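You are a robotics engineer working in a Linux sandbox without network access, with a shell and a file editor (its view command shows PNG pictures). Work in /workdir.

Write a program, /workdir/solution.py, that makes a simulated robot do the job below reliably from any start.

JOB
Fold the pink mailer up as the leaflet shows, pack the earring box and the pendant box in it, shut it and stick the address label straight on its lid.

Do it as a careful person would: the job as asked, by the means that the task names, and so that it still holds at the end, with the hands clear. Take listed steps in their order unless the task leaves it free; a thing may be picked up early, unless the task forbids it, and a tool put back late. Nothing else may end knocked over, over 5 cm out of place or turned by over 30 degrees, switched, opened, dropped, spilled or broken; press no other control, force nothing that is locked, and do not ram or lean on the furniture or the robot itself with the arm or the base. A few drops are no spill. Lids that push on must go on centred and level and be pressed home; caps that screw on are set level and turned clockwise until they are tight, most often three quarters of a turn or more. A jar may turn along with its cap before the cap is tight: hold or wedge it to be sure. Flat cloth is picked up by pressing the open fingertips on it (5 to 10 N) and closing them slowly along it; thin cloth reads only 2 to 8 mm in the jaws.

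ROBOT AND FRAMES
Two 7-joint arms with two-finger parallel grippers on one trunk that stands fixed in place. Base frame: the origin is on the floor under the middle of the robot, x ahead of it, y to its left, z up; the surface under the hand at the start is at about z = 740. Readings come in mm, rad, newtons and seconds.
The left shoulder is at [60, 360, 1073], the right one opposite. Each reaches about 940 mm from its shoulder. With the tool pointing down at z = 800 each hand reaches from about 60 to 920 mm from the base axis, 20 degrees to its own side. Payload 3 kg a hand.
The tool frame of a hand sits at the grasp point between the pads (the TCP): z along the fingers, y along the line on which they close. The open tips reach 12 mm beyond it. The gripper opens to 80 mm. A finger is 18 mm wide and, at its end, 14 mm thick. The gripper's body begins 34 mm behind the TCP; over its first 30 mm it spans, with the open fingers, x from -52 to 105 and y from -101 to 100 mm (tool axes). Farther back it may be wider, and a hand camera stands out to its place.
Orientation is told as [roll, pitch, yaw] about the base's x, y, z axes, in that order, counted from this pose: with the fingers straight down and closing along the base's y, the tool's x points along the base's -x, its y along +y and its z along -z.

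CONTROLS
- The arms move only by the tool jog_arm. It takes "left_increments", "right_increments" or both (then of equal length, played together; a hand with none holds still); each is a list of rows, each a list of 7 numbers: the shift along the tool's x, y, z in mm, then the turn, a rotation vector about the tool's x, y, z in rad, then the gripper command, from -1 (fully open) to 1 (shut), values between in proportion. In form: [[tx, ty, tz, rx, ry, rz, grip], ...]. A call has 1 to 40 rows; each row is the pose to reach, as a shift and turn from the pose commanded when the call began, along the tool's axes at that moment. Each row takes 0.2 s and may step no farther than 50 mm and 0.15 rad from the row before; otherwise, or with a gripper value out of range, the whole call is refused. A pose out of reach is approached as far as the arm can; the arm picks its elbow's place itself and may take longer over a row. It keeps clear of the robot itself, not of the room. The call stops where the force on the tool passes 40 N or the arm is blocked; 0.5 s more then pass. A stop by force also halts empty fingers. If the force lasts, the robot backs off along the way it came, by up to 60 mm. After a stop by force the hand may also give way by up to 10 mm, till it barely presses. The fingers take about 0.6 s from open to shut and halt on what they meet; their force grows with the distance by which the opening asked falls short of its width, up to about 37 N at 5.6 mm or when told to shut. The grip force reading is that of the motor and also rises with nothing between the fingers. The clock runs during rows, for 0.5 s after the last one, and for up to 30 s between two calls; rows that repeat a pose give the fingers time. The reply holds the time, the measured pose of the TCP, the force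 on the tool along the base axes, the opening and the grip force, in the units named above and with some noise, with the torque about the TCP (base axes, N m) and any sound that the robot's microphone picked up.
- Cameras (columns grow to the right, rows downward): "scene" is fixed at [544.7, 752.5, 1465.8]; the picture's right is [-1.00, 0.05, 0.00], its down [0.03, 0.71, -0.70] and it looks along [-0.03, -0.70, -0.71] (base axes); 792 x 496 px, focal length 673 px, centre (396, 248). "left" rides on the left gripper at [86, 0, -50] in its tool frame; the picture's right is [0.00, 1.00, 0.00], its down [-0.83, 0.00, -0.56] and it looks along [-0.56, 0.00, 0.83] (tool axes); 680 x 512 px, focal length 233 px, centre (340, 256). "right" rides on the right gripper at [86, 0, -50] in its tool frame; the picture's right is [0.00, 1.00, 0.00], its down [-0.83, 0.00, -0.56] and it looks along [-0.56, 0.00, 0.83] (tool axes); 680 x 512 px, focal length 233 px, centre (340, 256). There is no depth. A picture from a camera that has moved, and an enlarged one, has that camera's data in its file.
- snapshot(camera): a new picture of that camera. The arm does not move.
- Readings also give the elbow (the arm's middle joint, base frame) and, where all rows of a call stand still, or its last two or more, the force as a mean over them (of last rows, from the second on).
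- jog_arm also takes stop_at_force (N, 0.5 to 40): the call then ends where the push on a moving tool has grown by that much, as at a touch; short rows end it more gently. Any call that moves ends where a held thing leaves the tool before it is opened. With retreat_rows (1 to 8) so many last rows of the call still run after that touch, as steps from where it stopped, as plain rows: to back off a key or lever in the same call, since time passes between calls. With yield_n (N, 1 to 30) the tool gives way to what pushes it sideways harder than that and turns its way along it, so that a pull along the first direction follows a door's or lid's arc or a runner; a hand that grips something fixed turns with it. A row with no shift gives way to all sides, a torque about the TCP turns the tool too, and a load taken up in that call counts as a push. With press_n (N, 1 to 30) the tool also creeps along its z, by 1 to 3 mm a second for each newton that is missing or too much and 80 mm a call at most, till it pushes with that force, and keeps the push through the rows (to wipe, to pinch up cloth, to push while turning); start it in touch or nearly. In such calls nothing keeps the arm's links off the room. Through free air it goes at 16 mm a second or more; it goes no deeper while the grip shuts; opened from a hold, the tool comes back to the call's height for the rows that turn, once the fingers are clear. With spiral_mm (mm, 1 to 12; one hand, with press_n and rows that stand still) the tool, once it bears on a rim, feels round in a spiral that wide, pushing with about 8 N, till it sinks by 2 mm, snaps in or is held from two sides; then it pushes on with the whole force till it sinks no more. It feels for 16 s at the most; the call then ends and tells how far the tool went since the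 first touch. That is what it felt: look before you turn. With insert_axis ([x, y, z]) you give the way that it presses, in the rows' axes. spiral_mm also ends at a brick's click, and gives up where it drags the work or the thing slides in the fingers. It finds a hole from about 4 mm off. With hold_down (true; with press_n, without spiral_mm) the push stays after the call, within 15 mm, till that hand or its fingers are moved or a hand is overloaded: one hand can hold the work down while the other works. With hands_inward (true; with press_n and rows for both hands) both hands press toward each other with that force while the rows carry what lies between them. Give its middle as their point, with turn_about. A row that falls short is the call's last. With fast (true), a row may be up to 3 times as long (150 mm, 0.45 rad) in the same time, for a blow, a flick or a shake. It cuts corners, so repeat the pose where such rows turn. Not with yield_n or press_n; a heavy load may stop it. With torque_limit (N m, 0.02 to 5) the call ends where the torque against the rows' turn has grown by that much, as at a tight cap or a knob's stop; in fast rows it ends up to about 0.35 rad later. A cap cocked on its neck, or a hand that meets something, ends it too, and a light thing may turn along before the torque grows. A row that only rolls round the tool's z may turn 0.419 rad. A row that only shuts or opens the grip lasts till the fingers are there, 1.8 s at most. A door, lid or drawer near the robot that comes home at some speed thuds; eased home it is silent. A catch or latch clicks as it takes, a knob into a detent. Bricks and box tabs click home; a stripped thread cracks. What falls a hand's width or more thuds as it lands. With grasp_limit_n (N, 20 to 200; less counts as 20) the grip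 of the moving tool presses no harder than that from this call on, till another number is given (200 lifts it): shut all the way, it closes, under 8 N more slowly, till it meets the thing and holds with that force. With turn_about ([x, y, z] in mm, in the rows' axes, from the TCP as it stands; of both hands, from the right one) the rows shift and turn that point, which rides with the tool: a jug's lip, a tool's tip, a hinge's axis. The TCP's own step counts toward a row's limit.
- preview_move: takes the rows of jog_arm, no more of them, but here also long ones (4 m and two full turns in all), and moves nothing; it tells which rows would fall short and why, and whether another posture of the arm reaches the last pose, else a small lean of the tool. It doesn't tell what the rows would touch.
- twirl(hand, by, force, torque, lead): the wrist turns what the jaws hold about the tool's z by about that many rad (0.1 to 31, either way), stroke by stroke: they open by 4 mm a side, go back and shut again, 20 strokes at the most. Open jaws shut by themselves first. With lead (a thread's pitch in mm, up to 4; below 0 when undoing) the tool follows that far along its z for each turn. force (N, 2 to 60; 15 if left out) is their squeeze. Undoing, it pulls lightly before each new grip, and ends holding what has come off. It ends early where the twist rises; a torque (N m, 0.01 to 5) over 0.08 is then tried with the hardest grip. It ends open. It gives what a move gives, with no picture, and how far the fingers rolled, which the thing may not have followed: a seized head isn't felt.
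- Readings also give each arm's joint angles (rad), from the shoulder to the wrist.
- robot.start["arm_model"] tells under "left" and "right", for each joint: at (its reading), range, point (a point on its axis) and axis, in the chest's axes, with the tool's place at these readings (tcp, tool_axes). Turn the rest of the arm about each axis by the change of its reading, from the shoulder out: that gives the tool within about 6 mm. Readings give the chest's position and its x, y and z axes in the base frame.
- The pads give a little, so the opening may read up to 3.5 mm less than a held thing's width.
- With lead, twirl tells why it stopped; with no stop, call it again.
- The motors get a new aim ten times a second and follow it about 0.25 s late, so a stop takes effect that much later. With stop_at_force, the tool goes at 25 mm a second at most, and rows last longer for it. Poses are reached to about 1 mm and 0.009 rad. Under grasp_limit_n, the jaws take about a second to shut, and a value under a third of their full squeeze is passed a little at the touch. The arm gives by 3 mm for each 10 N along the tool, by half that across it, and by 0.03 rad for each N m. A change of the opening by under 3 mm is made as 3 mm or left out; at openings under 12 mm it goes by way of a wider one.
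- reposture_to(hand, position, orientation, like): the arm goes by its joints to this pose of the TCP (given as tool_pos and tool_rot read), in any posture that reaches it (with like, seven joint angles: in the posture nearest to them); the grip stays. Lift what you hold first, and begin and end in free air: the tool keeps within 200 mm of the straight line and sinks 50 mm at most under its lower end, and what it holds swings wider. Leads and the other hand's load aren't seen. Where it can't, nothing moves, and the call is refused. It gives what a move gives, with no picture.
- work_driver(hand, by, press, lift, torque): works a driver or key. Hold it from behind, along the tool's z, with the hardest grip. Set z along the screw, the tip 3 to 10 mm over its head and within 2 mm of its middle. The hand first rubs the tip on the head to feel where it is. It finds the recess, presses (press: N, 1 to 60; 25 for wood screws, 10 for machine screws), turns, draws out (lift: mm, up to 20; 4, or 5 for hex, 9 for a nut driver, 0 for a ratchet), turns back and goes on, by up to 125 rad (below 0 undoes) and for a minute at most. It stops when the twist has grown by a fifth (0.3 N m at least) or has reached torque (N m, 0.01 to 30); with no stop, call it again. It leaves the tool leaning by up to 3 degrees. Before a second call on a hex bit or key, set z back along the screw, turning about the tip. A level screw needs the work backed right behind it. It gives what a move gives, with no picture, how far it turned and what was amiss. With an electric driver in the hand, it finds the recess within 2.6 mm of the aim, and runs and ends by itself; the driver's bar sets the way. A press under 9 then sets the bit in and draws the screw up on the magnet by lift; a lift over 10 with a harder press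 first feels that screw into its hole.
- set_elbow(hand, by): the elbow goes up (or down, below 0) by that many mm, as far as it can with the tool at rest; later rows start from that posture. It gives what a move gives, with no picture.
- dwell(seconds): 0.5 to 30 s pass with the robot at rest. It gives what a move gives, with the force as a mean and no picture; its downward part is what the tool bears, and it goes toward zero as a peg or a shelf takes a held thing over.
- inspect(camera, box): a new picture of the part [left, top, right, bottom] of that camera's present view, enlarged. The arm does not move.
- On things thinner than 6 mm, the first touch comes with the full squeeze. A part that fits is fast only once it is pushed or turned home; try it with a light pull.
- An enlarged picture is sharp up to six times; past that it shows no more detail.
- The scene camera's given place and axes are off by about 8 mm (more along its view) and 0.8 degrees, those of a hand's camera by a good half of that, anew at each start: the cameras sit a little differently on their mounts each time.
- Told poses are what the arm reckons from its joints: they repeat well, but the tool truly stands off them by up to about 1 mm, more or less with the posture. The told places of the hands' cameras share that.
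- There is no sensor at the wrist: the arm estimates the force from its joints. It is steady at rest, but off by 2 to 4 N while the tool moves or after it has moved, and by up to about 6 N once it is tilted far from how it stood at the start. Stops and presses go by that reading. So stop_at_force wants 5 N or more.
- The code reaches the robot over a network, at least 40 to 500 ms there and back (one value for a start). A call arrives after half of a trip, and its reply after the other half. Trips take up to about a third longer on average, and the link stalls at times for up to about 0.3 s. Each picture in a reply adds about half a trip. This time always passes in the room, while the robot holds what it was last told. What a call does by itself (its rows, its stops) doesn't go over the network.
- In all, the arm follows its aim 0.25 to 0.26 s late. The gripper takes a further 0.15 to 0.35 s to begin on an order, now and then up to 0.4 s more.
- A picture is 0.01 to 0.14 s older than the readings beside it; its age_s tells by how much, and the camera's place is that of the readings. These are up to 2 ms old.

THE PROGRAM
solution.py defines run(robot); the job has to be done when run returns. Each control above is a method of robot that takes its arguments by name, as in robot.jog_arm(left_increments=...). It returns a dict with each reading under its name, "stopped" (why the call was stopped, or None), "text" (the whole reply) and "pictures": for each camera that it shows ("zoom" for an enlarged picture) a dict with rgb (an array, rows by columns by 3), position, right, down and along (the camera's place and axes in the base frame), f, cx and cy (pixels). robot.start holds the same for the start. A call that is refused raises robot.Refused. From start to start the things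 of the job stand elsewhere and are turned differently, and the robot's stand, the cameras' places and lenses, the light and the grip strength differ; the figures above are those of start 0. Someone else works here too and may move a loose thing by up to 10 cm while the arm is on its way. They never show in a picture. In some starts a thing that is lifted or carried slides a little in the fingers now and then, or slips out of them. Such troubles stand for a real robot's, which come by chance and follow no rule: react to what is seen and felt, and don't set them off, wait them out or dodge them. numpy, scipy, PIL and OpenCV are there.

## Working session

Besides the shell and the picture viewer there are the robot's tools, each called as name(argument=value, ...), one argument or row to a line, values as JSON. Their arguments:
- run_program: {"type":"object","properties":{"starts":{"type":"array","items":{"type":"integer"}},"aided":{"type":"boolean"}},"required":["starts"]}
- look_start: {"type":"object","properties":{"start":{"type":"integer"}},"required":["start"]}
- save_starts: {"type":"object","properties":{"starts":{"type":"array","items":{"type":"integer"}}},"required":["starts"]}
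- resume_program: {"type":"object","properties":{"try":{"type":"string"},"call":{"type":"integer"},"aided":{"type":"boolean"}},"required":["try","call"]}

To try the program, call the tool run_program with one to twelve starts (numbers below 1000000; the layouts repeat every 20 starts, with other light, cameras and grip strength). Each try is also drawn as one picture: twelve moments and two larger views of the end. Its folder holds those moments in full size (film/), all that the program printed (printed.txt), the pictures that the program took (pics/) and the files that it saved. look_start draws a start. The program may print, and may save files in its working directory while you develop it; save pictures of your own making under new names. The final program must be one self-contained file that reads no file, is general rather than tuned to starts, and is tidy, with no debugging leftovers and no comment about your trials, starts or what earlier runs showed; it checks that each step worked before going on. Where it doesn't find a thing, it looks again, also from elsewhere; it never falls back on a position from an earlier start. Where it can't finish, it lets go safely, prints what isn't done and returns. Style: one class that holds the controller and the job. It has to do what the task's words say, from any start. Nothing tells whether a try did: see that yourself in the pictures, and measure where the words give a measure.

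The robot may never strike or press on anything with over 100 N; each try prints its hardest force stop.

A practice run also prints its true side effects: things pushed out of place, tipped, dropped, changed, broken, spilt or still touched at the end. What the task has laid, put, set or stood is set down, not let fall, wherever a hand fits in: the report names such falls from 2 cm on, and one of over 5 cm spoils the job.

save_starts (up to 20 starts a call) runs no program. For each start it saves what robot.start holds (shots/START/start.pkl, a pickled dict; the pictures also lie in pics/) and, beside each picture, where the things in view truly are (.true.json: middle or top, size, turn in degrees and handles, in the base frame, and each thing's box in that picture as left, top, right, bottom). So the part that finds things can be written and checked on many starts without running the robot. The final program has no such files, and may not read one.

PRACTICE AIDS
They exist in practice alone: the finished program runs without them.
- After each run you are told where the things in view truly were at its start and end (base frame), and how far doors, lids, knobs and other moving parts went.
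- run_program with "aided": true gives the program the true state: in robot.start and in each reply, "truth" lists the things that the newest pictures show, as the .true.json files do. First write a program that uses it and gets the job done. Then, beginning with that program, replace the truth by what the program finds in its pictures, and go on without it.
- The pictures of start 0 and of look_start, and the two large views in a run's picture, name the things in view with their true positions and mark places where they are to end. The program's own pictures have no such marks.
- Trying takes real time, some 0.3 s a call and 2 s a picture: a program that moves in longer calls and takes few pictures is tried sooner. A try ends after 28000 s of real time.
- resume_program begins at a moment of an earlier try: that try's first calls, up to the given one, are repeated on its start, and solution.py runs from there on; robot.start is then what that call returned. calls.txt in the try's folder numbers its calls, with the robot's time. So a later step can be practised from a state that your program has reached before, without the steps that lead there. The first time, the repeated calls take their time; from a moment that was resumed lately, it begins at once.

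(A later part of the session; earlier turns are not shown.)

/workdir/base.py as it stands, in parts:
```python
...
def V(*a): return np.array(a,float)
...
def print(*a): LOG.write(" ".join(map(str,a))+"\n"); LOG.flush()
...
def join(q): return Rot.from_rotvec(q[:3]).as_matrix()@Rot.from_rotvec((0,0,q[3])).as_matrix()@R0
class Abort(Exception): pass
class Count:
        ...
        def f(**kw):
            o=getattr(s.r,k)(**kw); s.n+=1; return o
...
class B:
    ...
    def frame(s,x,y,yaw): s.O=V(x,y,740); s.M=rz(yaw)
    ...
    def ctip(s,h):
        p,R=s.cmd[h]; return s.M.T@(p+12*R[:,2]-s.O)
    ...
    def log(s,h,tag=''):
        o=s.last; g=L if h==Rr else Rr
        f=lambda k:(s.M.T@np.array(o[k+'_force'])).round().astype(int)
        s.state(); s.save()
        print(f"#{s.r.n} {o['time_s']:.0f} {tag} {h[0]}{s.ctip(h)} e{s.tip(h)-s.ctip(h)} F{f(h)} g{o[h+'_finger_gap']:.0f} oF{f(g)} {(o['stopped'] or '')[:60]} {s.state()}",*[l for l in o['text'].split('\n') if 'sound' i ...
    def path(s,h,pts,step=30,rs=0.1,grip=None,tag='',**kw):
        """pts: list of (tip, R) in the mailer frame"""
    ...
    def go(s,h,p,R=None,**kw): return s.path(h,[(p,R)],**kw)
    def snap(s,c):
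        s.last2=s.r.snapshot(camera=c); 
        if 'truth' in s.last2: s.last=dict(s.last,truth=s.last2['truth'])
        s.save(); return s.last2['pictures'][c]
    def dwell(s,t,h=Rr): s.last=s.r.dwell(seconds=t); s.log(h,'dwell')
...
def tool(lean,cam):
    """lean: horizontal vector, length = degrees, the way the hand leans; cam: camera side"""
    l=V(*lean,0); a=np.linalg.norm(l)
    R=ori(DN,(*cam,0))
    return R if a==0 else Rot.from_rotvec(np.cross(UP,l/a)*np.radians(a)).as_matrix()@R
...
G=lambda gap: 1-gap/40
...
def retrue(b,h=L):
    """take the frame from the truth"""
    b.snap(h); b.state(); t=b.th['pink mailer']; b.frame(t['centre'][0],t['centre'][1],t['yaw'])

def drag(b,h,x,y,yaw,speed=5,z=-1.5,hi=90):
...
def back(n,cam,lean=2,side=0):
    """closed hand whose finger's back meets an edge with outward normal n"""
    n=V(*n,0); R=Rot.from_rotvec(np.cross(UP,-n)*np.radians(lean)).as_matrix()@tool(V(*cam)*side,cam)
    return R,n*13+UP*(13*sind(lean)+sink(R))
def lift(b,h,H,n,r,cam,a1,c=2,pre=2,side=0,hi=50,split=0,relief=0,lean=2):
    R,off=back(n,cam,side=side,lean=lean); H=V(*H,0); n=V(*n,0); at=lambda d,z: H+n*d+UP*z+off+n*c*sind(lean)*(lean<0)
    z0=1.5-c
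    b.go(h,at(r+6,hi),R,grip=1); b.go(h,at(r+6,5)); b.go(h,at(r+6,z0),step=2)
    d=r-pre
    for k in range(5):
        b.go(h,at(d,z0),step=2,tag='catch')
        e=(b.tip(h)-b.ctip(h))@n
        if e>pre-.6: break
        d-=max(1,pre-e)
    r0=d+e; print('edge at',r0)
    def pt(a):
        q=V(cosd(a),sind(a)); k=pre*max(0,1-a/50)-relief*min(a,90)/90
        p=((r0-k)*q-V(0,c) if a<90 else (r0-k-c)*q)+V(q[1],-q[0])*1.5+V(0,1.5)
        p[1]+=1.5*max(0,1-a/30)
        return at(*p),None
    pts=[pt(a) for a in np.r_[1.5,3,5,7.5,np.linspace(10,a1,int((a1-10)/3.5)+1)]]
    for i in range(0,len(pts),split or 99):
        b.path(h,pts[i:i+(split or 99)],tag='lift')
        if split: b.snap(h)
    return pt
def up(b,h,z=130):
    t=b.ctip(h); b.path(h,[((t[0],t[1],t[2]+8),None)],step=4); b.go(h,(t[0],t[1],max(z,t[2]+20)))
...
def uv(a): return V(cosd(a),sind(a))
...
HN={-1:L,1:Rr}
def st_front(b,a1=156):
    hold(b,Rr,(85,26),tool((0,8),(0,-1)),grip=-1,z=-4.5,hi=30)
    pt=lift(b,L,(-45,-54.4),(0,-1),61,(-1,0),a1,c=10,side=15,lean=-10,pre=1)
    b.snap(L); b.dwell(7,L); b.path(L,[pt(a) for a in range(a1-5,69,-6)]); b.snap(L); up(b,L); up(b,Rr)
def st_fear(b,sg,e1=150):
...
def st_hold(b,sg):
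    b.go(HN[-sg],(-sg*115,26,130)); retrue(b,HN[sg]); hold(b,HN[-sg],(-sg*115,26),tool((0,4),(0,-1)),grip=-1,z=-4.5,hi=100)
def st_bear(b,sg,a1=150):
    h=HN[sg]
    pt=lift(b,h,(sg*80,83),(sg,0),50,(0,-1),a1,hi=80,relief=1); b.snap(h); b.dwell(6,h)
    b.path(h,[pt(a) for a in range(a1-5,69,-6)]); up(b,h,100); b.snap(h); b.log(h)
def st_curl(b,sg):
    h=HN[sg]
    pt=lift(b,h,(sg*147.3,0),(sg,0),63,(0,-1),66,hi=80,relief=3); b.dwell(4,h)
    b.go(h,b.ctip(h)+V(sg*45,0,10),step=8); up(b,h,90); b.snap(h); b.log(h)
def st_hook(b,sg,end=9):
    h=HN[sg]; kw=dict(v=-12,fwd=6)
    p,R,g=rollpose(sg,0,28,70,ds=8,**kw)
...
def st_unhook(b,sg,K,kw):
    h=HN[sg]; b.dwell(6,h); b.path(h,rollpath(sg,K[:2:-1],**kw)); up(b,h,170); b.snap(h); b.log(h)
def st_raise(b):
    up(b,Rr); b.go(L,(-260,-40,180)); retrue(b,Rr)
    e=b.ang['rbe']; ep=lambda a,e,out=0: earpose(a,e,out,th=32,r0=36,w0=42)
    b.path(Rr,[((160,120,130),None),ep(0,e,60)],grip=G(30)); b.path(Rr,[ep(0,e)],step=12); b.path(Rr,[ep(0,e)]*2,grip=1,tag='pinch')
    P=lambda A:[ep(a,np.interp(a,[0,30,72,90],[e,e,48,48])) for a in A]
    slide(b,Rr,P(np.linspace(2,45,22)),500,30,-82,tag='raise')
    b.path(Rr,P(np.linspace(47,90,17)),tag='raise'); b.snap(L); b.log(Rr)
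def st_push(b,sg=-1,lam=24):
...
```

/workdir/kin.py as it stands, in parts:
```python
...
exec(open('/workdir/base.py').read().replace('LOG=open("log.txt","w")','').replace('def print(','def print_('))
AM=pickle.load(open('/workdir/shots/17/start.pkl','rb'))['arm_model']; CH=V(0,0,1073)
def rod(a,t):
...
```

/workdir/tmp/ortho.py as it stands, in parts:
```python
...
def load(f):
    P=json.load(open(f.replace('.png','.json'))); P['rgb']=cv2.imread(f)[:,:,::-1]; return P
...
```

View /workdir/tmp/lay.png

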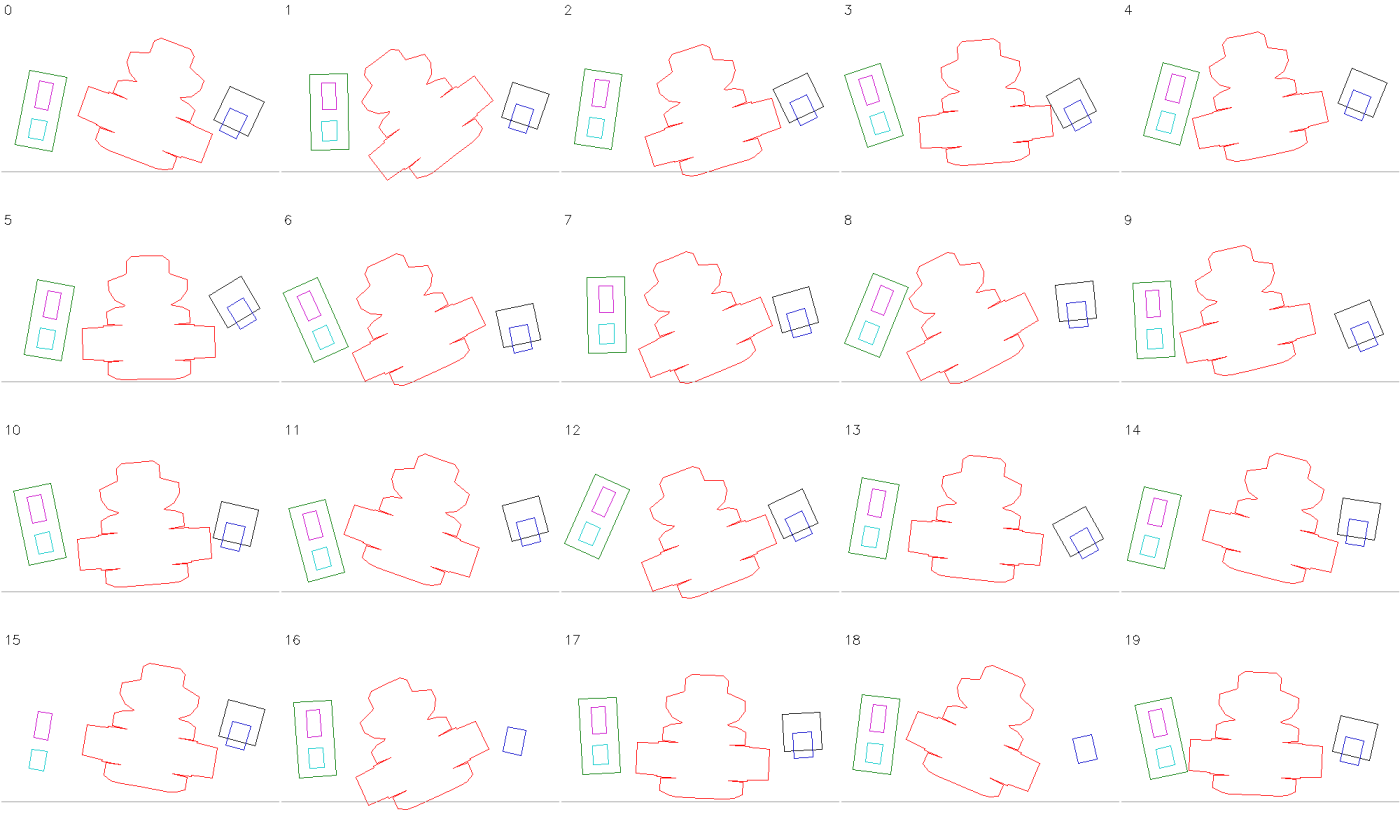

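```bash
cd /workdir && cut -c1-170 runs/029_start17/log.txt | sed -e 's/  */ /g' | sed -n '15,32p'; cat > /tmp/x.py <<'E'
def run(robot):
    b=B(robot); b.frame(400,-10,-90)
    def q(h,t): print('   ',t,np.round(b.last[h+'_joint angles'],2).tolist(),b.last[h+'_elbow'])
    b.go(Rr,(85,26,25),tool((0,8),(0,-1))); q(Rr,'R')
    for side,lean in ((0,0),(0,-6),(0,-10),(6,-6),(15,-10)):
        b.go(L,(-250,60,230),tool((0,0),(0,-1)),step=45); q(L,'home')
        R,off=back((0,-1),(-1,0),side=side,lean=lean)
        try:
            b.go(L,(-55,-130,60),R,grip=1,step=45); b.go(L,(-55,-130,12)); q(L,(side,lean))
            b.path(L,[((-55,-100,50),R),((-55,-50,55),R),((-55,-20,30),R)],step=10); q(L,(side,lean))
        except Abort: pass
        up(b,L)
E
./mk
```

```text
#15 24 r[45. 56. 9.9] e[ 0.6 -0.6 -0.2] F[1 1 1] g50 oF[1 0 1] M=[404.0, -8.0, 742.0],-91.0,0
#16 26 hold r[45. 56. -1.6] e[0.3 0. 7.4] F[ 3 -3 20] g50 oF[ 1 -1 1] M=[404.0, -8.0, 741.0],-91.0,0
#17 30 l[ -25. -135. 52.7] e[ 0.2 -0.5 -0. ] F[-1 0 0] g0 oF[ 3 -3 20] M=[404.0, -8.0, 741.0],-91.0,0
#18 31 l[ -25. -135. 7.7] e[ 0.4 -0.2 0.4] F[ 0 -2 1] g0 oF[ 3 -3 22] M=[404.0, -8.0, 741.0],-91.0,0
#19 33 l[ -25. -135. -5.8] e[ 0.8 -0.2 -0.2] F[ 1 -2 0] g0 oF[ 3 -3 20] M=[404.0, -8.0, 741.0],-91.0,0
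#20 34 catch l[ -25. -127. -5.8] e[ 0.1 -1.1 -0.2] F[ 1 -5 2] g0 oF[ 3 -3 20] M=[404.0, -8.0, 742.0],-91.0,0
#21 35 catch l[ -25. -126. -5.8] e[-0.1 -1.8 -0.4] F[-1 -7 1] g0 oF[ 3 -2 20] M=[404.0, -8.0, 742.0],-91.0,0
edge at 60.353318414343754
#22 37 lift l[ -25. -123.3 14. ] e[-0.5 -1.6 -1.5] F[ 1 -4 -4] g0 oF[ 3 -1 20] M=[405.0, -8.0, 743.0],-92.0,1 bw=1 fw=14
#24 40 lift l[ -25. -108.4 38.4] e[-0.6 -0.9 -1.1] F[-3 -5 -2] g0 oF[ 3 0 19] M=[405.0, -8.0, 742.0],-92.0,0 fw=45
#26 42 lift l[-25. -82.7 52.6] e[-0.1 -0.4 0.7] F[-1 -5 5] g0 oF[ 2 0 19] M=[405.0, -8.0, 741.0],-92.0,0 fw=74
#28 44 lift l[-25. -55.9 53.2] e[ 0.5 -3.1 1.2] F[ -1 -11 7] g0 oF[ 2 1 19] M=[405.0, -8.0, 741.0],-92.0,0 fw=98
#30 46 lift l[-25.7 -49.3 53.3] e[0. 0. 0.] F[ 1 -3 -2] g6 oF[ 1 -1 3] stopped in row 7 (left hand): the force on the tool passed i M=[451.0, -19.0, 741.0],-100.0,0 fw=
#32 47 lift l[-25. -29.8 37.7] e[-0.8 -0.8 0.6] F[-2 -4 5] g0 oF[4 0 5] M=[482.0, -27.0, 741.0],-104.0,0 fw=37
#34 56 dwell l[-25. -29.8 37.7] e[-0.5 -0.3 0.6] F[-1 -4 4] g0 oF[2 1 2] M=[483.0, -27.0, 741.0],-104.0,0 fw=37
#35 59 l[-25. -89.5 50.4] e[ 0.4 0.2 -0.1] F[0 0 1] g0 oF[ 2 -1 2] M=[483.0, -27.0, 741.0],-104.0,0 fw=40
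#37 63 dwell l[-25. -89.5 50.4] e[ 0.4 0.3 -0.1] F[1 0 1] g0 oF[ 2 -1 3] M=[483.0, -27.0, 741.0],-104.0,0 fw=40
#39 74 dwell l[-25. -89.5 50.4] e[ 0.4 0.3 -0.1] F[1 0 1] g0 oF[ 2 -1 3] M=[483.0, -27.0, 741.0],-104.0,0 fw=40
```

run_program(
  starts=[17],
  aided=true,
)

```text
start 17: the program ran to its end; ended at 74 s after 31 calls; force stops 0; side effects: none; picture: runs/040_start17/film.png
truly, at the start (base frame, mm): pink mailer middle [478.0, -8.0, 741.0], turned -93.0 degrees; earring box middle [499.0, 317.0, 760.0], turned -87.0 degrees; pink mailer inside top [482.0, -8.0, 743.0], turned -93.0 degrees; pendant box middle [609.0, 323.0, 760.0], turned -87.0 degrees; address label middle [530.0, -325.0, 815.0], turned -87.0 degrees; order board middle [559.0, 320.0, 745.0], turned -87.0 degrees; label feeder middle [573.0, -323.0, 777.0], turned -87.0 degrees; pink mailer right lid wing middle [642.0, -110.0, 741.0], turned to 0.0 degrees (shut 90.0, open 0.0); pink mailer right back ear middle [557.0, -115.0, 741.0], turned to 0.0 degrees (shut 90.0, open 0.0); pink mailer left inner wall middle [486.0, 173.0, 741.0], turned to 0.0 degrees (shut 90.0, open 0.0); pink mailer right inner wall middle [470.0, -189.0, 741.0], turned to 0.0 degrees (shut 90.0, open 0.0); pink mailer right wall top middle [472.0, -156.0, 741.0], turned to 0.0 degrees (shut 90.0, open 0.0); pink mailer right outer wall middle [473.0, -122.0, 741.0], turned to -0.0 degrees (shut 90.0, open 0.0); pink mailer lid middle [645.0, -15.0, 741.0], turned to -0.0 degrees (shut 90.0, open 0.0); pink mailer left wall top middle [485.0, 140.0, 741.0], turned to 0.0 degrees (shut 90.0, open 0.0); pink mailer back wall middle [563.0, -12.0, 741.0], turned to -0.0 degrees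 (shut 90.0, open 0.0)
truly, at the end (base frame, mm): pink mailer middle [478.0, -8.0, 741.0], turned -93.0 degrees; earring box middle [499.0, 317.0, 760.0], turned -87.0 degrees; pink mailer inside top [482.0, -8.0, 743.0], turned -93.0 degrees; pendant box middle [609.0, 323.0, 760.0], turned -87.0 degrees; address label middle [530.0, -325.0, 815.0], turned -87.0 degrees; pink mailer right front ear middle [391.0, -108.0, 741.0], turned to -0.0 degrees (shut 90.0, open 0.0); pink mailer right outer wall middle [473.0, -122.0, 741.0], turned to -0.0 degrees (shut 90.0, open 0.0); pink mailer right wall top middle [472.0, -156.0, 741.0], turned to 0.0 degrees (shut 90.0, open 0.0); pink mailer front wall middle [394.0, -4.0, 741.0], turned to 0.0 degrees (shut 90.0, open 0.0); pink mailer right inner wall middle [470.0, -189.0, 741.0], turned to 0.0 degrees (shut 90.0, open 0.0); pink mailer right back ear middle [557.0, -115.0, 741.0], turned to 0.0 degrees (shut 90.0, open 0.0); pink mailer left front ear middle [400.0, 99.0, 741.0], turned to -0.0 degrees (shut 90.0, open 0.0); pink mailer back wall middle [563.0, -12.0, 741.0], turned to -0.0 degrees (shut 90.0, open 0.0); pink mailer left outer wall middle [483.0, 106.0, 741.0], turned to -0.0 degrees (shut 90.0, open 0.0); pink mailer left wall top middle [485.0, 140.0, 741.0], turned to 0.0 degrees (shut 90.0, open 0.0); pink mailer left inner wall middle [486.0, 173.0, 741.0], turned to 0.0 degrees (shut 90.0, open 0.0)
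truly, parts that move: pink mailer right lid wing turns from 90 (shut) to 0 (open) degrees: 0 at the start, 0 to 0 on the way, 0 at the end; pink mailer right back ear turns from 90 (shut) to 0 (open) degrees: 0 at the start, 0 to 0 on the way, 0 at the end; pink mailer left inner wall turns from 90 (shut) to 0 (open) degrees: 0 at the start, 0 to 0 on the way, 0 at the end; pink mailer right inner wall turns from 90 (shut) to 0 (open) degrees: 0 at the start, 0 to 0 on the way, 0 at the end; pink mailer right wall top turns from 90 (shut) to 0 (open) degrees: 0 at the start, 0 to 0 on the way, 0 at the end; pink mailer right outer wall turns from 90 (shut) to 0 (open) degrees: -0 at the start, -0 to -0 on the way, -0 at the end; pink mailer lid turns from 90 (shut) to 0 (open) degrees: -0 at the start, -0 to -0 on the way, -0 at the end; pink mailer left wall top turns from 90 (shut) to 0 (open) degrees: 0 at the start, 0 to 0 on the way, 0 at the end
```

```bash
cd /workdir && ./lg 170 | grep -E '^ |reach'
```

```text
 R [0.4, 0.4, 0.19, 2.45, 0.0, 0.42, 0.58] [235.0, -268.0, 1332.8]
 home [0.13, -0.27, 0.16, 2.61, 0.06, 0.79, 0.25] [53.1, 347.9, 1399.0]
 (0, 0) [0.74, 0.33, 0.14, 2.72, -0.47, 0.1, -0.24] [186.1, 230.0, 1345.2]
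 (0, 0) [0.46, 0.37, 0.25, 2.53, -0.35, 0.27, -0.54] [220.0, 256.8, 1338.0]
 home [0.03, -0.27, 0.26, 2.61, 0.1, 0.79, 0.22] [50.9, 338.8, 1399.1]
 (0, -6) [0.61, 0.36, 0.2, 2.66, -1.17, 0.15, 0.38] [203.1, 240.1, 1341.3]
 (0, -6) [0.35, 0.39, 0.31, 2.52, -0.83, 0.24, -0.12] [232.0, 269.9, 1335.8]
 home [-0.18, -0.29, 0.48, 2.61, 0.18, 0.81, 0.16] [46.1, 318.9, 1397.1]
 (0, -10) [0.2, 0.43, 0.6, 2.62, -1.51, 0.36, 0.65] [239.9, 275.0, 1331.9]
 (0, -10) [0.07, 0.45, 0.57, 2.48, -1.26, 0.36, 0.22] [257.0, 301.1, 1327.1]
 home [-0.47, -0.36, 0.78, 2.6, 0.34, 0.83, 0.04] [37.1, 284.1, 1390.0]
 (6, -6) [0.37, 0.41, 0.35, 2.61, -1.62, 0.12, 0.72] [234.1, 262.0, 1330.9]
 (6, -6) [0.14, 0.44, 0.44, 2.52, -1.09, 0.16, 0.03] [253.9, 297.1, 1328.1]
 home [-0.72, -0.48, 1.02, 2.58, 0.53, 0.9, -0.11] [24.9, 236.9, 1373.0]
 (15, -10) [0.52, 0.51, 0.54, 2.83, 0.52, -0.52, -1.12] [223.9, 214.9, 1315.1]
 (15, -10) [0.4, 0.43, 0.42, 2.68, 0.39, -0.26, -1.23] [232.0, 250.9, 1328.8]
```

```bash
cd /workdir
python3 - <<'E'
s=open('base.py').read()
s=s.replace("pt=lift(b,L,(-45,-54.4),(0,-1),61,(-1,0),a1,c=10,side=15,lean=-10,pre=1)","pt=lift(b,L,(-52,-54.4),(0,-1),61,(-1,0),a1,c=10,side=0,lean=-6,pre=1)")
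s=s.replace("""oF{f(g)} {(o""","""oF{f(g)} q{min(min(q-a,c-q) for q,(a,c) in zip(o[h+'_joint angles'],RG[h])):.1f} {(o""")
s=s.replace("class Abort(","RG={Rr:[[-2.86,2.86],[-1.73,1.73],[-2.86,2.86],[0.1,3.04],[-2.86,2.86],[-0.576,3.12],[-3.65,2.08]]}; RG[L]=RG[Rr][:6]+[[-3.65,2.08]]\nclass Abort(")
open('base.py','w').write(s)
import pickle; print(pickle.load(open('shots/17/start.pkl','rb'))['arm_model']['left']['range'])
E
cat > /tmp/x.py <<'E'
def run(robot):
    b=B(robot); b.frame(478,-8,-92.5)
    b.go(L,(-250,-60,230),tool((0,0),(0,-1)))
    drag(b,Rr,388,-10,-90,speed=3); retrue(b,Rr); b.log(Rr)
    st_front(b)
    st_fear(b,1); st_hold(b,1); st_bear(b,1,140); up(b,L)
    st_fear(b,-1); st_hold(b,-1); st_bear(b,-1); st_curl(b,-1); K,kw=st_hook(b,-1); st_unhook(b,-1,K,kw)
    st_raise(b); retrue(b,L); st_push(b)
    b.go(L,(-79,-8,28),tool((0,0),(0,-1)),grip=G(14),step=2); b.snap(L); b.log(L)
    for z in (22,17):
        b.go(L,(-79,-8,z),step=1,tag='down'); 
    b.path(L,[(b.ctip(L),None)]*3,grip=1,tag='squeeze'); b.snap(L); b.snap(Rr); b.log(L)
    b.path(L,[(b.ctip(L),None)]*3,grip=G(30),tag='open'); up(b,L,150); b.snap(L); b.snap('scene'); b.log(L)
E
./mk
```

```text
[[-2.86234, 2.86234], [-1.72788, 1.72788], [-2.86234, 2.86234], [0.10472, 3.03687], [-2.86234, 2.86234], [-0.57596, 3.12414], [-3.64774, 2.07694]]
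```

run_program(
  starts=[17],
  aided=true,
)

```text
start 17: the program ran to its end; ended at 299 s after 150 calls; force stops 1, the hardest at 40 N; side effects: order box right back ear is still touched; order box left roll is still touched; order box left inner is still touched; picture: runs/041_start17/film.png
truly, at the start (base frame, mm): pink mailer middle [478.0, -8.0, 741.0], turned -93.0 degrees; earring box middle [499.0, 317.0, 760.0], turned -87.0 degrees; pink mailer inside top [482.0, -8.0, 743.0], turned -93.0 degrees; pendant box middle [609.0, 323.0, 760.0], turned -87.0 degrees; address label middle [530.0, -325.0, 815.0], turned -87.0 degrees; order board middle [559.0, 320.0, 745.0], turned -87.0 degrees; label feeder middle [573.0, -323.0, 777.0], turned -87.0 degrees; pink mailer right lid wing middle [642.0, -110.0, 741.0], turned to 0.0 degrees (shut 90.0, open 0.0); pink mailer right back ear middle [557.0, -115.0, 741.0], turned to 0.0 degrees (shut 90.0, open 0.0); pink mailer left inner wall middle [486.0, 173.0, 741.0], turned to 0.0 degrees (shut 90.0, open 0.0); pink mailer right inner wall middle [470.0, -189.0, 741.0], turned to 0.0 degrees (shut 90.0, open 0.0); pink mailer right wall top middle [472.0, -156.0, 741.0], turned to 0.0 degrees (shut 90.0, open 0.0); pink mailer right outer wall middle [473.0, -122.0, 741.0], turned to -0.0 degrees (shut 90.0, open 0.0); pink mailer lid middle [645.0, -15.0, 741.0], turned to -0.0 degrees (shut 90.0, open 0.0); pink mailer left wall top middle [485.0, 140.0, 741.0], turned to 0.0 degrees (shut 90.0, open 0.0); pink mailer back wall middle [563.0, -12.0, 741.0], turned to -0.0 degrees (shut 90.0, open 0.0)
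truly, at the end (base frame, mm): pink mailer middle [502.0, 25.0, 742.0], turned -81.0 degrees; earring box middle [499.0, 317.0, 760.0], turned -87.0 degrees; pink mailer inside top [506.0, 25.0, 744.0], turned -81.0 degrees; pendant box middle [609.0, 323.0, 760.0], turned -87.0 degrees; address label middle [530.0, -325.0, 815.0], turned -87.0 degrees; pink mailer left inner wall middle [490.0, 102.0, 803.0], turned to 2.3 degrees (shut 90.0, open 0.0); pink mailer right back ear middle [552.0, -64.0, 772.0], turned to 49.9 degrees (shut 90.0, open 0.0); pink mailer left wall top middle [485.0, 134.0, 795.0], turned to 104.4 degrees (shut 90.0, open 0.0); pink mailer left front ear middle [458.0, 101.0, 772.0], turned to 85.6 degrees (shut 90.0, open 0.0); pink mailer right outer wall middle [520.0, -88.0, 743.0], turned to 0.3 degrees (shut 90.0, open 0.0); pink mailer left outer wall middle [487.0, 122.0, 768.0], turned to 60.7 degrees (shut 90.0, open 0.0); pink mailer right front ear middle [483.0, -60.0, 773.0], turned to 86.3 degrees (shut 90.0, open 0.0); pink mailer right wall top middle [525.0, -121.0, 743.0], turned to -0.1 degrees (shut 90.0, open 0.0); pink mailer right lid wing middle [570.0, -59.0, 857.0], turned to 0.4 degrees (shut 90.0, open 0.0); pink mailer left lid wing middle [541.0, 127.0, 855.0], turned to 0.0 degrees (shut 90.0, open 0.0); pink mailer right inner wall middle [530.0, -154.0, 744.0], turned to 0.1 degrees (shut 90.0, open 0.0)
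truly, parts that move: pink mailer right lid wing turns from 90 (shut) to 0 (open) degrees: 0 at the start, 0 to 0.4 on the way, 0.4 at the end; pink mailer right back ear turns from 90 (shut) to 0 (open) degrees: 0 at the start, 0 to 138.9 on the way, 49.9 at the end; pink mailer left inner wall turns from 90 (shut) to 0 (open) degrees: 0 at the start, 0 to 50.4 on the way, 2.3 at the end; pink mailer right inner wall turns from 90 (shut) to 0 (open) degrees: 0 at the start, 0 to 0.2 on the way, 0.1 at the end; pink mailer right wall top turns from 90 (shut) to 0 (open) degrees: 0 at the start, -0.2 to 0.2 on the way, -0.1 at the end; pink mailer right outer wall turns from 90 (shut) to 0 (open) degrees: -0 at the start, -0 to 0.5 on the way, 0.3 at the end; pink mailer lid turns from 90 (shut) to 0 (open) degrees: -0 at the start, -0.3 to 0.1 on the way, -0.3 at the end; pink mailer left wall top turns from 90 (shut) to 0 (open) degrees: 0 at the start, -0.1 to 104.4 on the way, 104.4 at the end
```

```bash
cd /workdir; ./lg 170 | grep -E 'dwell|free|edge|drag|ph1|\(|down|squeeze|open|raise|stop|reach|pinch|turn'; ./lg 170 | tail -12
```

```text
#5 14 drag r[ 5.1 -69.8 -1.5] e[-0.7 3.2 4.5] F[0 2 9] g80 oF[ 0 -2 2] q0.7 M=405,-7,741,-91,0
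edge at 59.00594645074409
#20 48 dwell l[-52. -22.2 21.4] e[0.9 0.4 4. ] F[-1 -7 10] g0 oF[ 1 1 16] q0.5 M=406,-7,741,-92,0 fw=149 lfe=-37 rfe=-37
#35 74 pinch r[120. -56. 40.5] e[-0. -0.3 0.8] F[1 0 1] g2 oF[-2 -5 16] q0.2 M=405,-7,742,-92,0 fw=87 rfe=-1
#36 80 turn r[ 45.4 -36.5 41.5] e[1.3 1.6 1. ] F[4 5 3] g2 oF[-2 -4 16] q0.5 M=405,-7,742,-92,0 fw=86 rfe=147
#38 87 dwell r[ 45.4 -36.5 41.5] e[1.2 1.2 1.2] F[3 4 2] g2 oF[-2 -4 16] q0.5 M=405,-7,742,-92,0 fw=86 rfe=147
#42 95 free r[ 80. -19.4 98.5] e[0.2 0.2 1.1] F[ 0 0 -1] g30 oF[-1 -4 15] q0.4 M=406,-7,742,-92,0 fw=86 rfe=86
edge at 49.674905818966096
#58 132 dwell r[56.7 83. 34.4] e[0.8 0.1 1. ] F[0 0 0] g0 oF[-3 -6 19] q0.8 M=405,-7,742,-92,0 lfe=-18 rbe=139 rfe=86
#73 154 pinch l[-120. -56.8 40.4] e[ 0.4 0. -0.1] F[-1 -3 0] g2 oF[ 2 -4 14] q0.3 M=406,-7,742,-92,0 fw=86 rbe=81
#74 160 turn l[-45.4 -36.5 41.5] e[-1.8 1.9 0.9] F[-3 3 1] g2 oF[ 1 -3 13] q0.5 M=406,-7,742,-92,0 fw=86 lfe=147 rbe=81 rfe=86
#76 166 dwell l[-45.4 -36.5 41.5] e[-1.7 1.6 0.7] F[-3 3 1] g2 oF[ 1 -3 13] q0.5 M=406,-7,742,-92,0 fw=85 lfe=147 rbe=81 rfe=86
#80 174 free l[-80. -19.4 98.5] e[-0. -0.1 -0. ] F[ 1 -2 1] g30 oF[ 1 -1 11] q0.4 M=406,-7,742,-92,0 fw=86 lfe=86 rbe=81
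edge at 50.79652159480068
#96 212 dwell l[-50.6 83. 28.2] e[-0.1 0.1 0.8] F[-2 -1 1] g0 oF[ 5 -3 19] q0.8 M=406,-7,742,-92,0 lbe=30 lfe=86 rbe=81 rfe=86
edge at 63.42660484792583
#106 232 dwell l[-188.4 0. 59.3] e[-0.1 0.6 0.3] F[-3 0 6] g0 oF[ 4 -2 19] q0.3 M=406,-7,742,-92,0 lbe=30 lfe=86 liw=17 lwt=48 rbe=81 rfe=86
#116 249 (90, 90, 70) l[-79.8 -12. 69.6] e[ 0.6 0.3 -0.2] F[ 0 -3 3] g70 oF[ 4 -2 19] q0.4 M=406,-7,742,-92,0 fw=86 lbe=30 lfe=89 liw=16 low=84 lwt=78 rbe=81 rfe=86
#118 250 (90, 110, 60) l[-75.5 -12. 57.2] e[0.6 0.7 0.8] F[0 0 4] g60 oF[ 4 -2 20] q0.5 M=406,-7,741,-92,0 fw=86 lbe=30 lfe=92 liw=18 low=83 lwt=90 rbe=81 rfe=86
#120 251 (90, 130, 45) l[-72.8 -12. 45.8] e[0.6 0.4 0.1] F[ 0 -1 6] g44 oF[ 3 -2 19] q0.5 M=406,-6,742,-92,0 fw=86 lbe=30 lfe=89 liw=48 low=85 lwt=79 rbe=81 rfe=86
#122 252 (90, 150, 30) l[-73.5 -12. 36.9] e[0.6 0.6 0.4] F[ 1 -3 1] g30 oF[ 3 -2 19] q0.5 M=406,-6,742,-92,0 fw=86 lbe=30 lfe=89 liw=50 low=88 lwt=95 rbe=81 rfe=86
#124 259 dwell l[-73.5 -12. 36.9] e[0.5 0.7 0.3] F[ 1 -3 1] g30 oF[ 3 -2 19] q0.5 M=407,-6,742,-92,0 fw=86 lbe=30 lfe=89 liw=50 low=88 lwt=95 rbe=81 rfe=86
#135 277 pinch r[85.4 96.4 37.1] e[ 0.5 -0.3 0.1] F[-1 2 0] g2 oF[ 1 -1 0] q0.7 M=407,-6,742,-92,0 fw=86 lbe=30 rbe=81 rfe=86
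#136 282 raise r[ 41.5 168.1 55. ] e[ 0.5 -0.3 1.6] F[ 1 -1 1] g2 oF[-1 -1 1] q0.9 M=500,31,742,-83,1 bw=43 fw=86 liw=25 rbe=68 rfe=86
#137 286 raise r[104.1 27.6 43.5] e[ 0.5 -0.4 0.8] F[2 0 1] g2 oF[-1 -2 1] q0.2 M=500,32,742,-83,0 bw=88 fw=86 liw=25 rbe=46 rfe=86
#143 295 ph1 l[-48. -10. 71.8] e[-5.5 -0.1 5.3] F[-11 -2 21] g80 oF[8 3 1] q0.6 M=502,27,742,-82,0 lfe=116 liw=7 low=63 lwt=101 rbe=49 rfe=86
#145 297 (54, 52, 24) l[-60.7 -10. 66.1] e[-2.6 -0.2 7.4] F[-6 -4 27] g52 oF[8 3 2] q0.6 M=502,27,742,-82,0 lfe=86 liw=8 low=67 lwt=98 rbe=49 rfe=86
#147 299 (46, 48, 19) l[-67.5 -10.8 68.8] e[0. 0. 0.] F[-3 -2 6] g49 oF[5 2 0] q0.6 stopped in row 5 (left hand): the force on the tool passed i M=502,25,742,-81,0 lfe=86
left_finger_force: 1.4
left_joint angles: [0.508, 0.325, 0.14, 2.475, 1.0, 0.113, -0.204]
left_elbow: [209.8, 262.9, 1346.1]
right_tool_pos: [539.2, -77.9, 795.1]
right_tool_rot: [-0.015, -0.575, 0.864]
right_force: [2.5, -4.8, 0.0]
right_moment: [0.03, 0.29, -0.08]
right_finger_gap: 2.0
right_finger_force: 45.0
right_joint angles: [0.278, 0.599, 0.091, 2.395, -0.543, -0.419, 0.038]
right_elbow: [294.1, -285.0, 1288.0]
left jo
```

```bash
cd /workdir && grep -nE '^#(8[0-9]|9[0-9]) ' runs/041_start17/log.txt | cut -c1-130 | sed -e 's/  */ /g'; python3 - <<'E'
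s=open('base.py').read()
s=s.replace("    return pt\ndef up(","    pt.r0=r0; return pt\ndef up(")
a=s.index("def st_bear"); z=s.index("def st_curl")
s=s[:a]+'''def st_bear(b,sg,a1=150):
    h=HN[sg]
    pt=lift(b,h,(sg*80,83),(sg,0),50,(0,-1),46,hi=80,relief=2); b.snap(h); b.log(h); b.dwell(1,h)
    r=pt.r0; R,off=back((sg,0),(0,-1)); at=lambda d,z:(V(sg*(80+d),83,z)+off,None)
    b.path(h,[at(r+4,30),at(r+4,8)],step=10); b.snap(h); b.log(h,'rest')
    def p2(a,c=11):
        q=uv(a); return at(*((r*q-V(0,c) if a<90 else (r-c)*q)+V(q[1],-q[0])*1.5+V(0,1.5)))
    b.path(h,[p2(a) for a in np.linspace(20,a1,30)],tag='ear'); b.snap(h); b.dwell(6,h)
    b.path(h,[p2(a) for a in range(a1-5,69,-8)]); up(b,h,100); b.snap(h); b.log(h,'free')
'''+s[z:]
open('base.py','w').write(s)
E
cat > /tmp/x.py <<'E'
def run(robot):
    b=B(robot)
    st_bear(b,-1); st_curl(b,-1); K,kw=st_hook(b,-1); st_unhook(b,-1,K,kw)
    st_raise(b); retrue(b,L); st_push(b)
    b.go(L,(-79,-8,28),tool((0,0),(0,-1)),grip=G(14),step=2); b.snap(L); b.log(L)
    for z in (22,17):
        b.go(L,(-79,-8,z),step=1,tag='down'); 
    b.path(L,[(b.ctip(L),None)]*3,grip=1,tag='squeeze'); b.snap(L); b.snap(Rr); b.log(L)
    b.path(L,[(b.ctip(L),None)]*3,grip=G(30),tag='open'); up(b,L,150); b.snap(L); b.snap('scene'); b.log(L)
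E
```

```text
72:#80 174 free l[-80. -19.4 98.5] e[-0. -0.1 -0. ] F[ 1 -2 1] g30 oF[ 1 -1 11] q0.4 M=[406.0, -7.0, 742.0],-92.0,0 fw=86 lfe
73:#81 181 l[-170. -0. 130.] e[ 0.4 0.1 -0.1] F[ 1 -2 -2] g30 oF[ 0 -1 11] q0.3 M=[406.0, -7.0, 742.0],-92.0,0 lfe=86 rbe=81
74:#82 182 r[ 60. 168. 5.6] e[0.5 0.4 0.6] F[ 0 0 -2] g80 oF[ 1 -2 -2] q1.0 M=[406.0, -7.0, 742.0],-92.0,0 lfe=86 rbe=81
75:#83 183 r[ 60. 168. 130.] e[0.5 0.2 0.3] F[ 1 1 -1] g80 oF[ 1 -2 0] q1.0 M=[406.0, -7.0, 742.0],-92.0,0 fw=86 lfe=86 rbe=81
76:#84 185 r[115. 26. 130.] e[ 0.9 -0.2 0. ] F[0 1 0] g80 oF[ 0 -2 -1] q0.5 M=[406.0, -7.0, 742.0],-92.0,0 fw=86 lfe=86 rbe=81
77:#86 186 r[115. 26. 100.6] e[-0.4 -0.2 -0.1] F[0 0 0] g80 oF[ 1 -2 2] q0.5 M=[406.0, -7.0, 742.0],-92.0,0 fw=86 lfe=86 rbe
78:#87 188 r[115. 26. 7.6] e[ 0.8 0.1 -0.2] F[0 0 0] g80 oF[ 2 -1 1] q0.5 M=[406.0, -7.0, 742.0],-92.0,0 fw=86 lfe=86 rbe
79:#88 190 hold r[115. 26. -3.9] e[0.7 0.4 7.3] F[ 4 -5 20] g80 oF[ 2 -2 0] q0.6 M=[406.0, -7.0, 742.0],-92.0,0 fw=86 lfe=86
80:#89 191 l[-149. 83. 80.5] e[-0.1 -0.2 0.7] F[ 0 -2 2] g0 oF[ 4 -5 20] q0.6 M=[406.0, -7.0, 742.0],-92.0,0 rbe=81 rfe=
81:#90 192 l[-149. 83. 5.5] e[-0.1 0.2 0.3] F[-1 -3 0] g0 oF[ 5 -4 21] q0.7 M=[406.0, -7.0, 742.0],-92.0,0 rbe=81 rfe=
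82:#91 193 l[-149. 83. -0.] e[0.4 0.1 1.1] F[ 0 -3 2] g0 oF[ 5 -3 19] q0.7 M=[406.0, -7.0, 742.0],-92.0,0 rbe=81 rfe=86
83:#92 195 catch l[-141. 83. -0.] e[-2.8 0.2 0.8] F[-7 -5 4] g0 oF[ 6 -3 19] q0.7 M=[406.0, -7.0, 742.0],-92.0,0 rbe=81 rf
85:#94 205 lift l[-50.6 83. 28.2] e[ 0.1 -0. 0.7] F[-2 -1 1] g0 oF[ 4 -3 19] q0.8 M=[406.0, -7.0, 742.0],-92.0,0 lbe=30 lfe
86:#96 212 dwell l[-50.6 83. 28.2] e[-0.1 0.1 0.8] F[-2 -1 1] g0 oF[ 5 -3 19] q0.8 M=[406.0, -7.0, 742.0],-92.0,0 lbe=30 lf
87:#97 215 l[-109.5 83. 48.9] e[-0.2 -0.2 0. ] F[1 0 1] g0 oF[ 5 -3 20] q0.7 M=[406.0, -7.0, 742.0],-92.0,0 lbe=30 lfe=86 
88:#98 216 l[-109.5 83. 56.9] e[ 0.1 -0.9 -0.4] F[ 0 -2 -1] g0 oF[ 4 -3 19] q0.7 M=[406.0, -7.0, 742.0],-92.0,0 lbe=30 lfe=
89:#99 217 l[-109.5 83. 100. ] e[ 0. -1.1 0.3] F[ 0 -1 0] g0 oF[ 5 -2 19] q0.7 M=[406.0, -7.0, 742.0],-92.0,0 lbe=30 lfe=
```

```bash
cd /workdir && ./mk 41 88
```

```text
(no output)
```

resume_program(
  try="041_start17",
  call=88,
  aided=true,
)

```text
start 17: the program ran to its end; ended at 317 s after 82 calls; force stops 0; side effects: order box right back ear is still touched; picture: runs/042_start17/film.png
truly, at the start (base frame, mm): pink mailer middle [478.0, -8.0, 741.0], turned -93.0 degrees; earring box middle [499.0, 317.0, 760.0], turned -87.0 degrees; pink mailer inside top [482.0, -8.0, 743.0], turned -93.0 degrees; pendant box middle [609.0, 323.0, 760.0], turned -87.0 degrees; address label middle [530.0, -325.0, 815.0], turned -87.0 degrees; order board middle [559.0, 320.0, 745.0], turned -87.0 degrees; label feeder middle [573.0, -323.0, 777.0], turned -87.0 degrees; pink mailer right lid wing middle [642.0, -110.0, 741.0], turned to 0.0 degrees (shut 90.0, open 0.0); pink mailer right back ear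 middle [557.0, -115.0, 741.0], turned to 0.0 degrees (shut 90.0, open 0.0); pink mailer left inner wall middle [486.0, 173.0, 741.0], turned to 0.0 degrees (shut 90.0, open 0.0); pink mailer right inner wall middle [470.0, -189.0, 741.0], turned to 0.0 degrees (shut 90.0, open 0.0); pink mailer right wall top middle [472.0, -156.0, 741.0], turned to 0.0 degrees (shut 90.0, open 0.0); pink mailer right outer wall middle [473.0, -122.0, 741.0], turned to -0.0 degrees (shut 90.0, open 0.0); pink mailer lid middle [645.0, -15.0, 741.0], turned to -0.0 degrees (shut 90.0, open 0.0); pink mailer left wall top middle [485.0, 140.0, 741.0], turned to 0.0 degrees (shut 90.0, open 0.0); pink mailer back wall middle [563.0, -12.0, 741.0], turned to -0.0 degrees (shut 90.0, open 0.0)
truly, at the end (base frame, mm): pink mailer middle [501.0, 31.0, 742.0], turned -83.0 degrees; earring box middle [499.0, 317.0, 760.0], turned -87.0 degrees; pink mailer inside top [505.0, 32.0, 743.0], turned -83.0 degrees; pendant box middle [609.0, 323.0, 760.0], turned -87.0 degrees; address label middle [530.0, -325.0, 815.0], turned -87.0 degrees; pink mailer right back ear middle [549.0, -60.0, 771.0], turned to 46.3 degrees (shut 90.0, open 0.0); pink mailer right outer wall middle [514.0, -82.0, 742.0], turned to 0.8 degrees (shut 90.0, open 0.0); pink mailer right front ear middle [479.0, -53.0, 771.0], turned to 86.3 degrees (shut 90.0, open 0.0); pink mailer right wall top middle [518.0, -116.0, 742.0], turned to -0.1 degrees (shut 90.0, open 0.0); pink mailer right lid wing middle [568.0, -56.0, 855.0], turned to 0.7 degrees (shut 90.0, open 0.0); pink mailer left lid wing middle [546.0, 131.0, 855.0], turned to 0.0 degrees (shut 90.0, open 0.0); pink mailer right inner wall middle [522.0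, -149.0, 743.0], turned to 0.1 degrees (shut 90.0, open 0.0); pink mailer left wall top middle [492.0, 111.0, 803.0], turned to 80.8 degrees (shut 90.0, open 0.0); pink mailer tuck flap middle [559.0, 38.0, 934.0], turned to 0.0 degrees (shut 90.0, open 0.0); pink mailer lid middle [557.0, 38.0, 855.0], turned to -0.2 degrees (shut 90.0, open 0.0); pink mailer back wall middle [555.0, 38.0, 772.0], turned to 88.7 degrees (shut 90.0, open 0.0)
truly, parts that move: pink mailer right lid wing turns from 90 (shut) to 0 (open) degrees: 0 at the start, 0 to 0.7 on the way, 0.7 at the end; pink mailer right back ear turns from 90 (shut) to 0 (open) degrees: 0 at the start, 0 to 138.9 on the way, 46.3 at the end; pink mailer left inner wall turns from 90 (shut) to 0 (open) degrees: 0 at the start, 0 to 99.8 on the way, 98.4 at the end; pink mailer right inner wall turns from 90 (shut) to 0 (open) degrees: 0 at the start, 0 to 0.2 on the way, 0.1 at the end; pink mailer right wall top turns from 90 (shut) to 0 (open) degrees: 0 at the start, -0.2 to 0.2 on the way, -0.1 at the end; pink mailer right outer wall turns from 90 (shut) to 0 (open) degrees: -0 at the start, -0 to 0.8 on the way, 0.8 at the end; pink mailer lid turns from 90 (shut) to 0 (open) degrees: -0 at the start, -0.4 to 0.1 on the way, -0.2 at the end; pink mailer left wall top turns from 90 (shut) to 0 (open) degrees: 0 at the start, -0.1 to 98.5 on the way, 80.8 at the end
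```

```bash
cd /workdir; ./lg 190 | grep -E 'dwell|free|edge|drag|ph1|\(|down|squeeze|open|raise|stop|reach|pinch|turn|rest|lift'; ./lg 190 | tail -3
```

```text
edge at 50.56568238823246
#93 198 lift l[-129.8 83. 35.9] e[-0.4 0. 0.1] F[-2 0 1] g0 oF[ 5 -3 19] q0.7 M=406,-7,742,-92,0 lbe=44 lfe=86 rbe=81 rfe=86
#95 200 dwell l[-129.8 83. 35.9] e[-0.5 -0.1 0.1] F[-2 0 1] g0 oF[ 5 -3 20] q0.7 M=406,-7,742,-92,0 lbe=44 lfe=86 rbe=81 rfe=86
#97 202 rest l[-147.6 83. 8.5] e[-0.3 -0.4 -0.5] F[ 1 -1 0] g0 oF[ 4 -3 19] q0.7 M=406,-7,742,-92,0 lbe=20 rbe=81 rfe=86
#100 215 dwell l[-59.5 83. 23. ] e[ 0. -0.5 0.2] F[-2 -2 0] g0 oF[ 5 -3 20] q0.8 M=406,-7,742,-92,0 lbe=151 lfe=86 rbe=81 rfe=86
#104 220 free l[-109.2 83. 100. ] e[ 0. -0.3 0.1] F[ 0 -2 -2] g0 oF[ 4 -3 19] q0.7 M=406,-7,742,-92,0 lbe=88 lfe=86 rbe=81 rfe=86
edge at 63.409201691045126
#109 230 lift l[-188.4 0. 59.3] e[-0.8 -0.2 0.4] F[-5 -3 2] g0 oF[ 4 -2 19] q0.3 M=406,-7,742,-92,0 lfe=86 liw=18 lwt=46 rbe=81 rfe=86
#110 234 dwell l[-188.4 0. 59.3] e[-0.9 -0.3 0.4] F[-5 -3 2] g0 oF[ 4 -2 19] q0.3 M=406,-7,742,-92,0 lfe=86 liw=18 lwt=46 rbe=81 rfe=86
#120 251 (90, 90, 70) l[-79.8 -12. 69.6] e[ 0.4 0.7 -0.2] F[-1 -3 2] g70 oF[ 4 -2 20] q0.4 M=406,-7,742,-91,0 fw=86 lbe=88 lfe=89 liw=16 low=85 lwt=75 rbe=81 rfe=86
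#122 252 (90, 110, 60) l[-75.5 -12. 57.2] e[ 0.2 0.6 -0.6] F[-2 -2 1] g60 oF[ 3 -2 19] q0.5 M=406,-7,742,-91,0 fw=86 lbe=88 lfe=89 liw=16 low=85 lwt=92 rbe=81 rfe=86
#124 254 (90, 130, 45) l[-72.8 -12. 45.8] e[0.2 0.8 0.2] F[ 0 -1 4] g45 oF[ 3 -2 19] q0.5 M=406,-6,742,-91,0 fw=86 lbe=88 lfe=89 liw=38 low=87 lwt=88 rbe=81 rfe=86
#126 255 (90, 150, 30) l[-73.5 -12. 36.9] e[0.8 0.8 0.8] F[ 3 -1 5] g30 oF[ 4 -2 19] q0.5 M=406,-6,742,-92,0 fw=86 lbe=88 lfe=89 liw=46 low=89 lwt=98 rbe=81 rfe=86
#128 261 dwell l[-73.5 -12. 36.9] e[0.8 0.8 0.7] F[ 3 -1 4] g30 oF[ 3 -2 19] q0.5 M=406,-6,742,-92,0 fw=86 lbe=88 lfe=89 liw=46 low=89 lwt=98 rbe=81 rfe=86
#139 279 pinch r[85.4 96.4 37.1] e[0.6 0.1 0.2] F[1 1 0] g2 oF[-1 -1 0] q0.7 M=407,-6,742,-92,0 fw=86 lbe=88 rbe=81 rfe=86 rlw=1
#140 284 raise r[ 41.5 168.1 55. ] e[0.4 0.2 0.7] F[1 0 1] g2 oF[ 0 -3 0] q0.9 M=500,31,742,-83,0 bw=43 fw=86 lbe=88 rbe=68 rfe=86 rlw=1
#141 288 raise r[104.1 27.6 43.5] e[-0.1 -0.9 1.3] F[ 1 -2 4] g2 oF[ 1 -3 2] q0.2 M=499,32,742,-83,1 bw=88 fw=86 lbe=88 rbe=46 rfe=86 rlw=1 row=1
#147 296 ph1 l[-48. -10. 71.8] e[-0.2 -0.4 0. ] F[-1 -3 0] g80 oF[1 0 4] q0.6 M=500,31,742,-83,1 fw=86 lbe=89 lfe=89 liw=24 low=89 lwt=57 rbe=46 rfe=86 rlw=1 row=1
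#149 298 (54, 52, 24) l[-60.7 -10. 66.1] e[-0.3 0. 0.6] F[-2 -3 2] g52 oF[ 3 -1 4] q0.6 M=500,29,741,-82,0 lbe=89 lfe=89 liw=24 low=87 lwt=58 rbe=48 rfe=86 rlw=1 row=1
#151 300 (46, 48, 19) l[-61.8 -10. 55.3] e[-0.2 -0.2 -0.3] F[ 0 -1 1] g49 oF[ 3 -1 5] q0.6 M=499,29,742,-81,0 lbe=89 lfe=89 liw=28 low=85 lwt=73 rbe=48 rfe=86 rlw=1 row=1
#153 302 (36, 44, 10) l[-62.8 -10. 41.3] e[-0.4 0.2 0.8] F[-1 -3 2] g46 oF[2 0 4] q0.6 M=499,29,741,-81,0 fw=86 lbe=89 lfe=89 liw=40 low=85 lwt=83 rbe=49 rfe=86 rlw=1 row=1
#155 303 (30, 34, 4) l[-67.5 -10. 32.7] e[-0.8 -0.1 0.5] F[ 2 -3 3] g34 oF[1 0 4] q0.6 M=499,30,741,-82,0 fw=86 lbe=89 lfe=89 liw=45 low=89 lwt=98 rbe=48 rfe=86 rlw=1 row=1
#157 305 (27, 22, 0) l[-73.5 -10. 28.5] e[0.7 0.1 1.1] F[ 5 -1 6] g21 oF[ 2 -1 4] q0.6 M=500,30,741,-83,0 fw=86 lbe=89 lfe=90 liw=63 low=89 lwt=98 rbe=47 rfe=86 rlw=1 row=1
#161 308 down l[-79. -8. 22.] e[1.4 0. 7.4] F[ 2 -4 18] g17 oF[-1 0 4] q0.7 M=501,33,741,-84,0 fw=86 lbe=89 lfe=89 liw=87 low=89 lwt=81 rbe=46 rfe=86 rlw=1 row=1
#162 310 down l[-79. -8. 17.] e[ 1.5 0.5 10.3] F[ 2 -6 26] g17 oF[-1 0 4] q0.7 M=501,33,741,-84,0 fw=86 lbe=90 lfe=89 liw=88 low=90 lwt=80 rbe=46 rfe=86 rlw=1 row=1
#163 312 squeeze l[-79. -8. 17.] e[-0.2 0.9 8.4] F[-1 -6 26] g9 oF[1 1 4] q0.7 M=501,31,741,-83,0 lbe=90 lfe=90 liw=100 low=90 lwt=81 rbe=46 rfe=86 rlw=1 row=1 heard: click, click
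#166 314 open l[-79. -8. 17.] e[-0. 1. 8.4] F[ 0 -2 0] g30 oF[1 0 4] q0.7 M=501,31,742,-83,0 fw=88 lbe=90 lfe=90 liw=98 low=90 lwt=81 rbe=46 rfe=86 rlw=1 row=1
#167 315 l[-79. -8. 25.] e[-0.9 0. -0.2] F[1 0 1] g30 oF[2 0 4] q0.7 M=501,31,742,-83,0 lbe=90 lfe=90 liw=98 low=90 lwt=81 rbe=46 rfe=86 rlw=1 row=1
#168 317 l[-79. -8. 150.] e[ 0.1 -0.7 0.2] F[ 0 -3 -1] g30 oF[2 0 4] q0.6 M=501,31,742,-83,0 bw=89 lwt=81 rbe=46 rfe=86 rlw=1 row=1
#170 317 l[-79. -8. 150.] e[ 0.1 -0.7 0.2] F[ 0 -3 -1] g30 oF[2 0 4] q0.6 M=501,31,742,-83,0 bw=89 lwt=81 rbe=46 rfe=86 rlw=1 row=1
```

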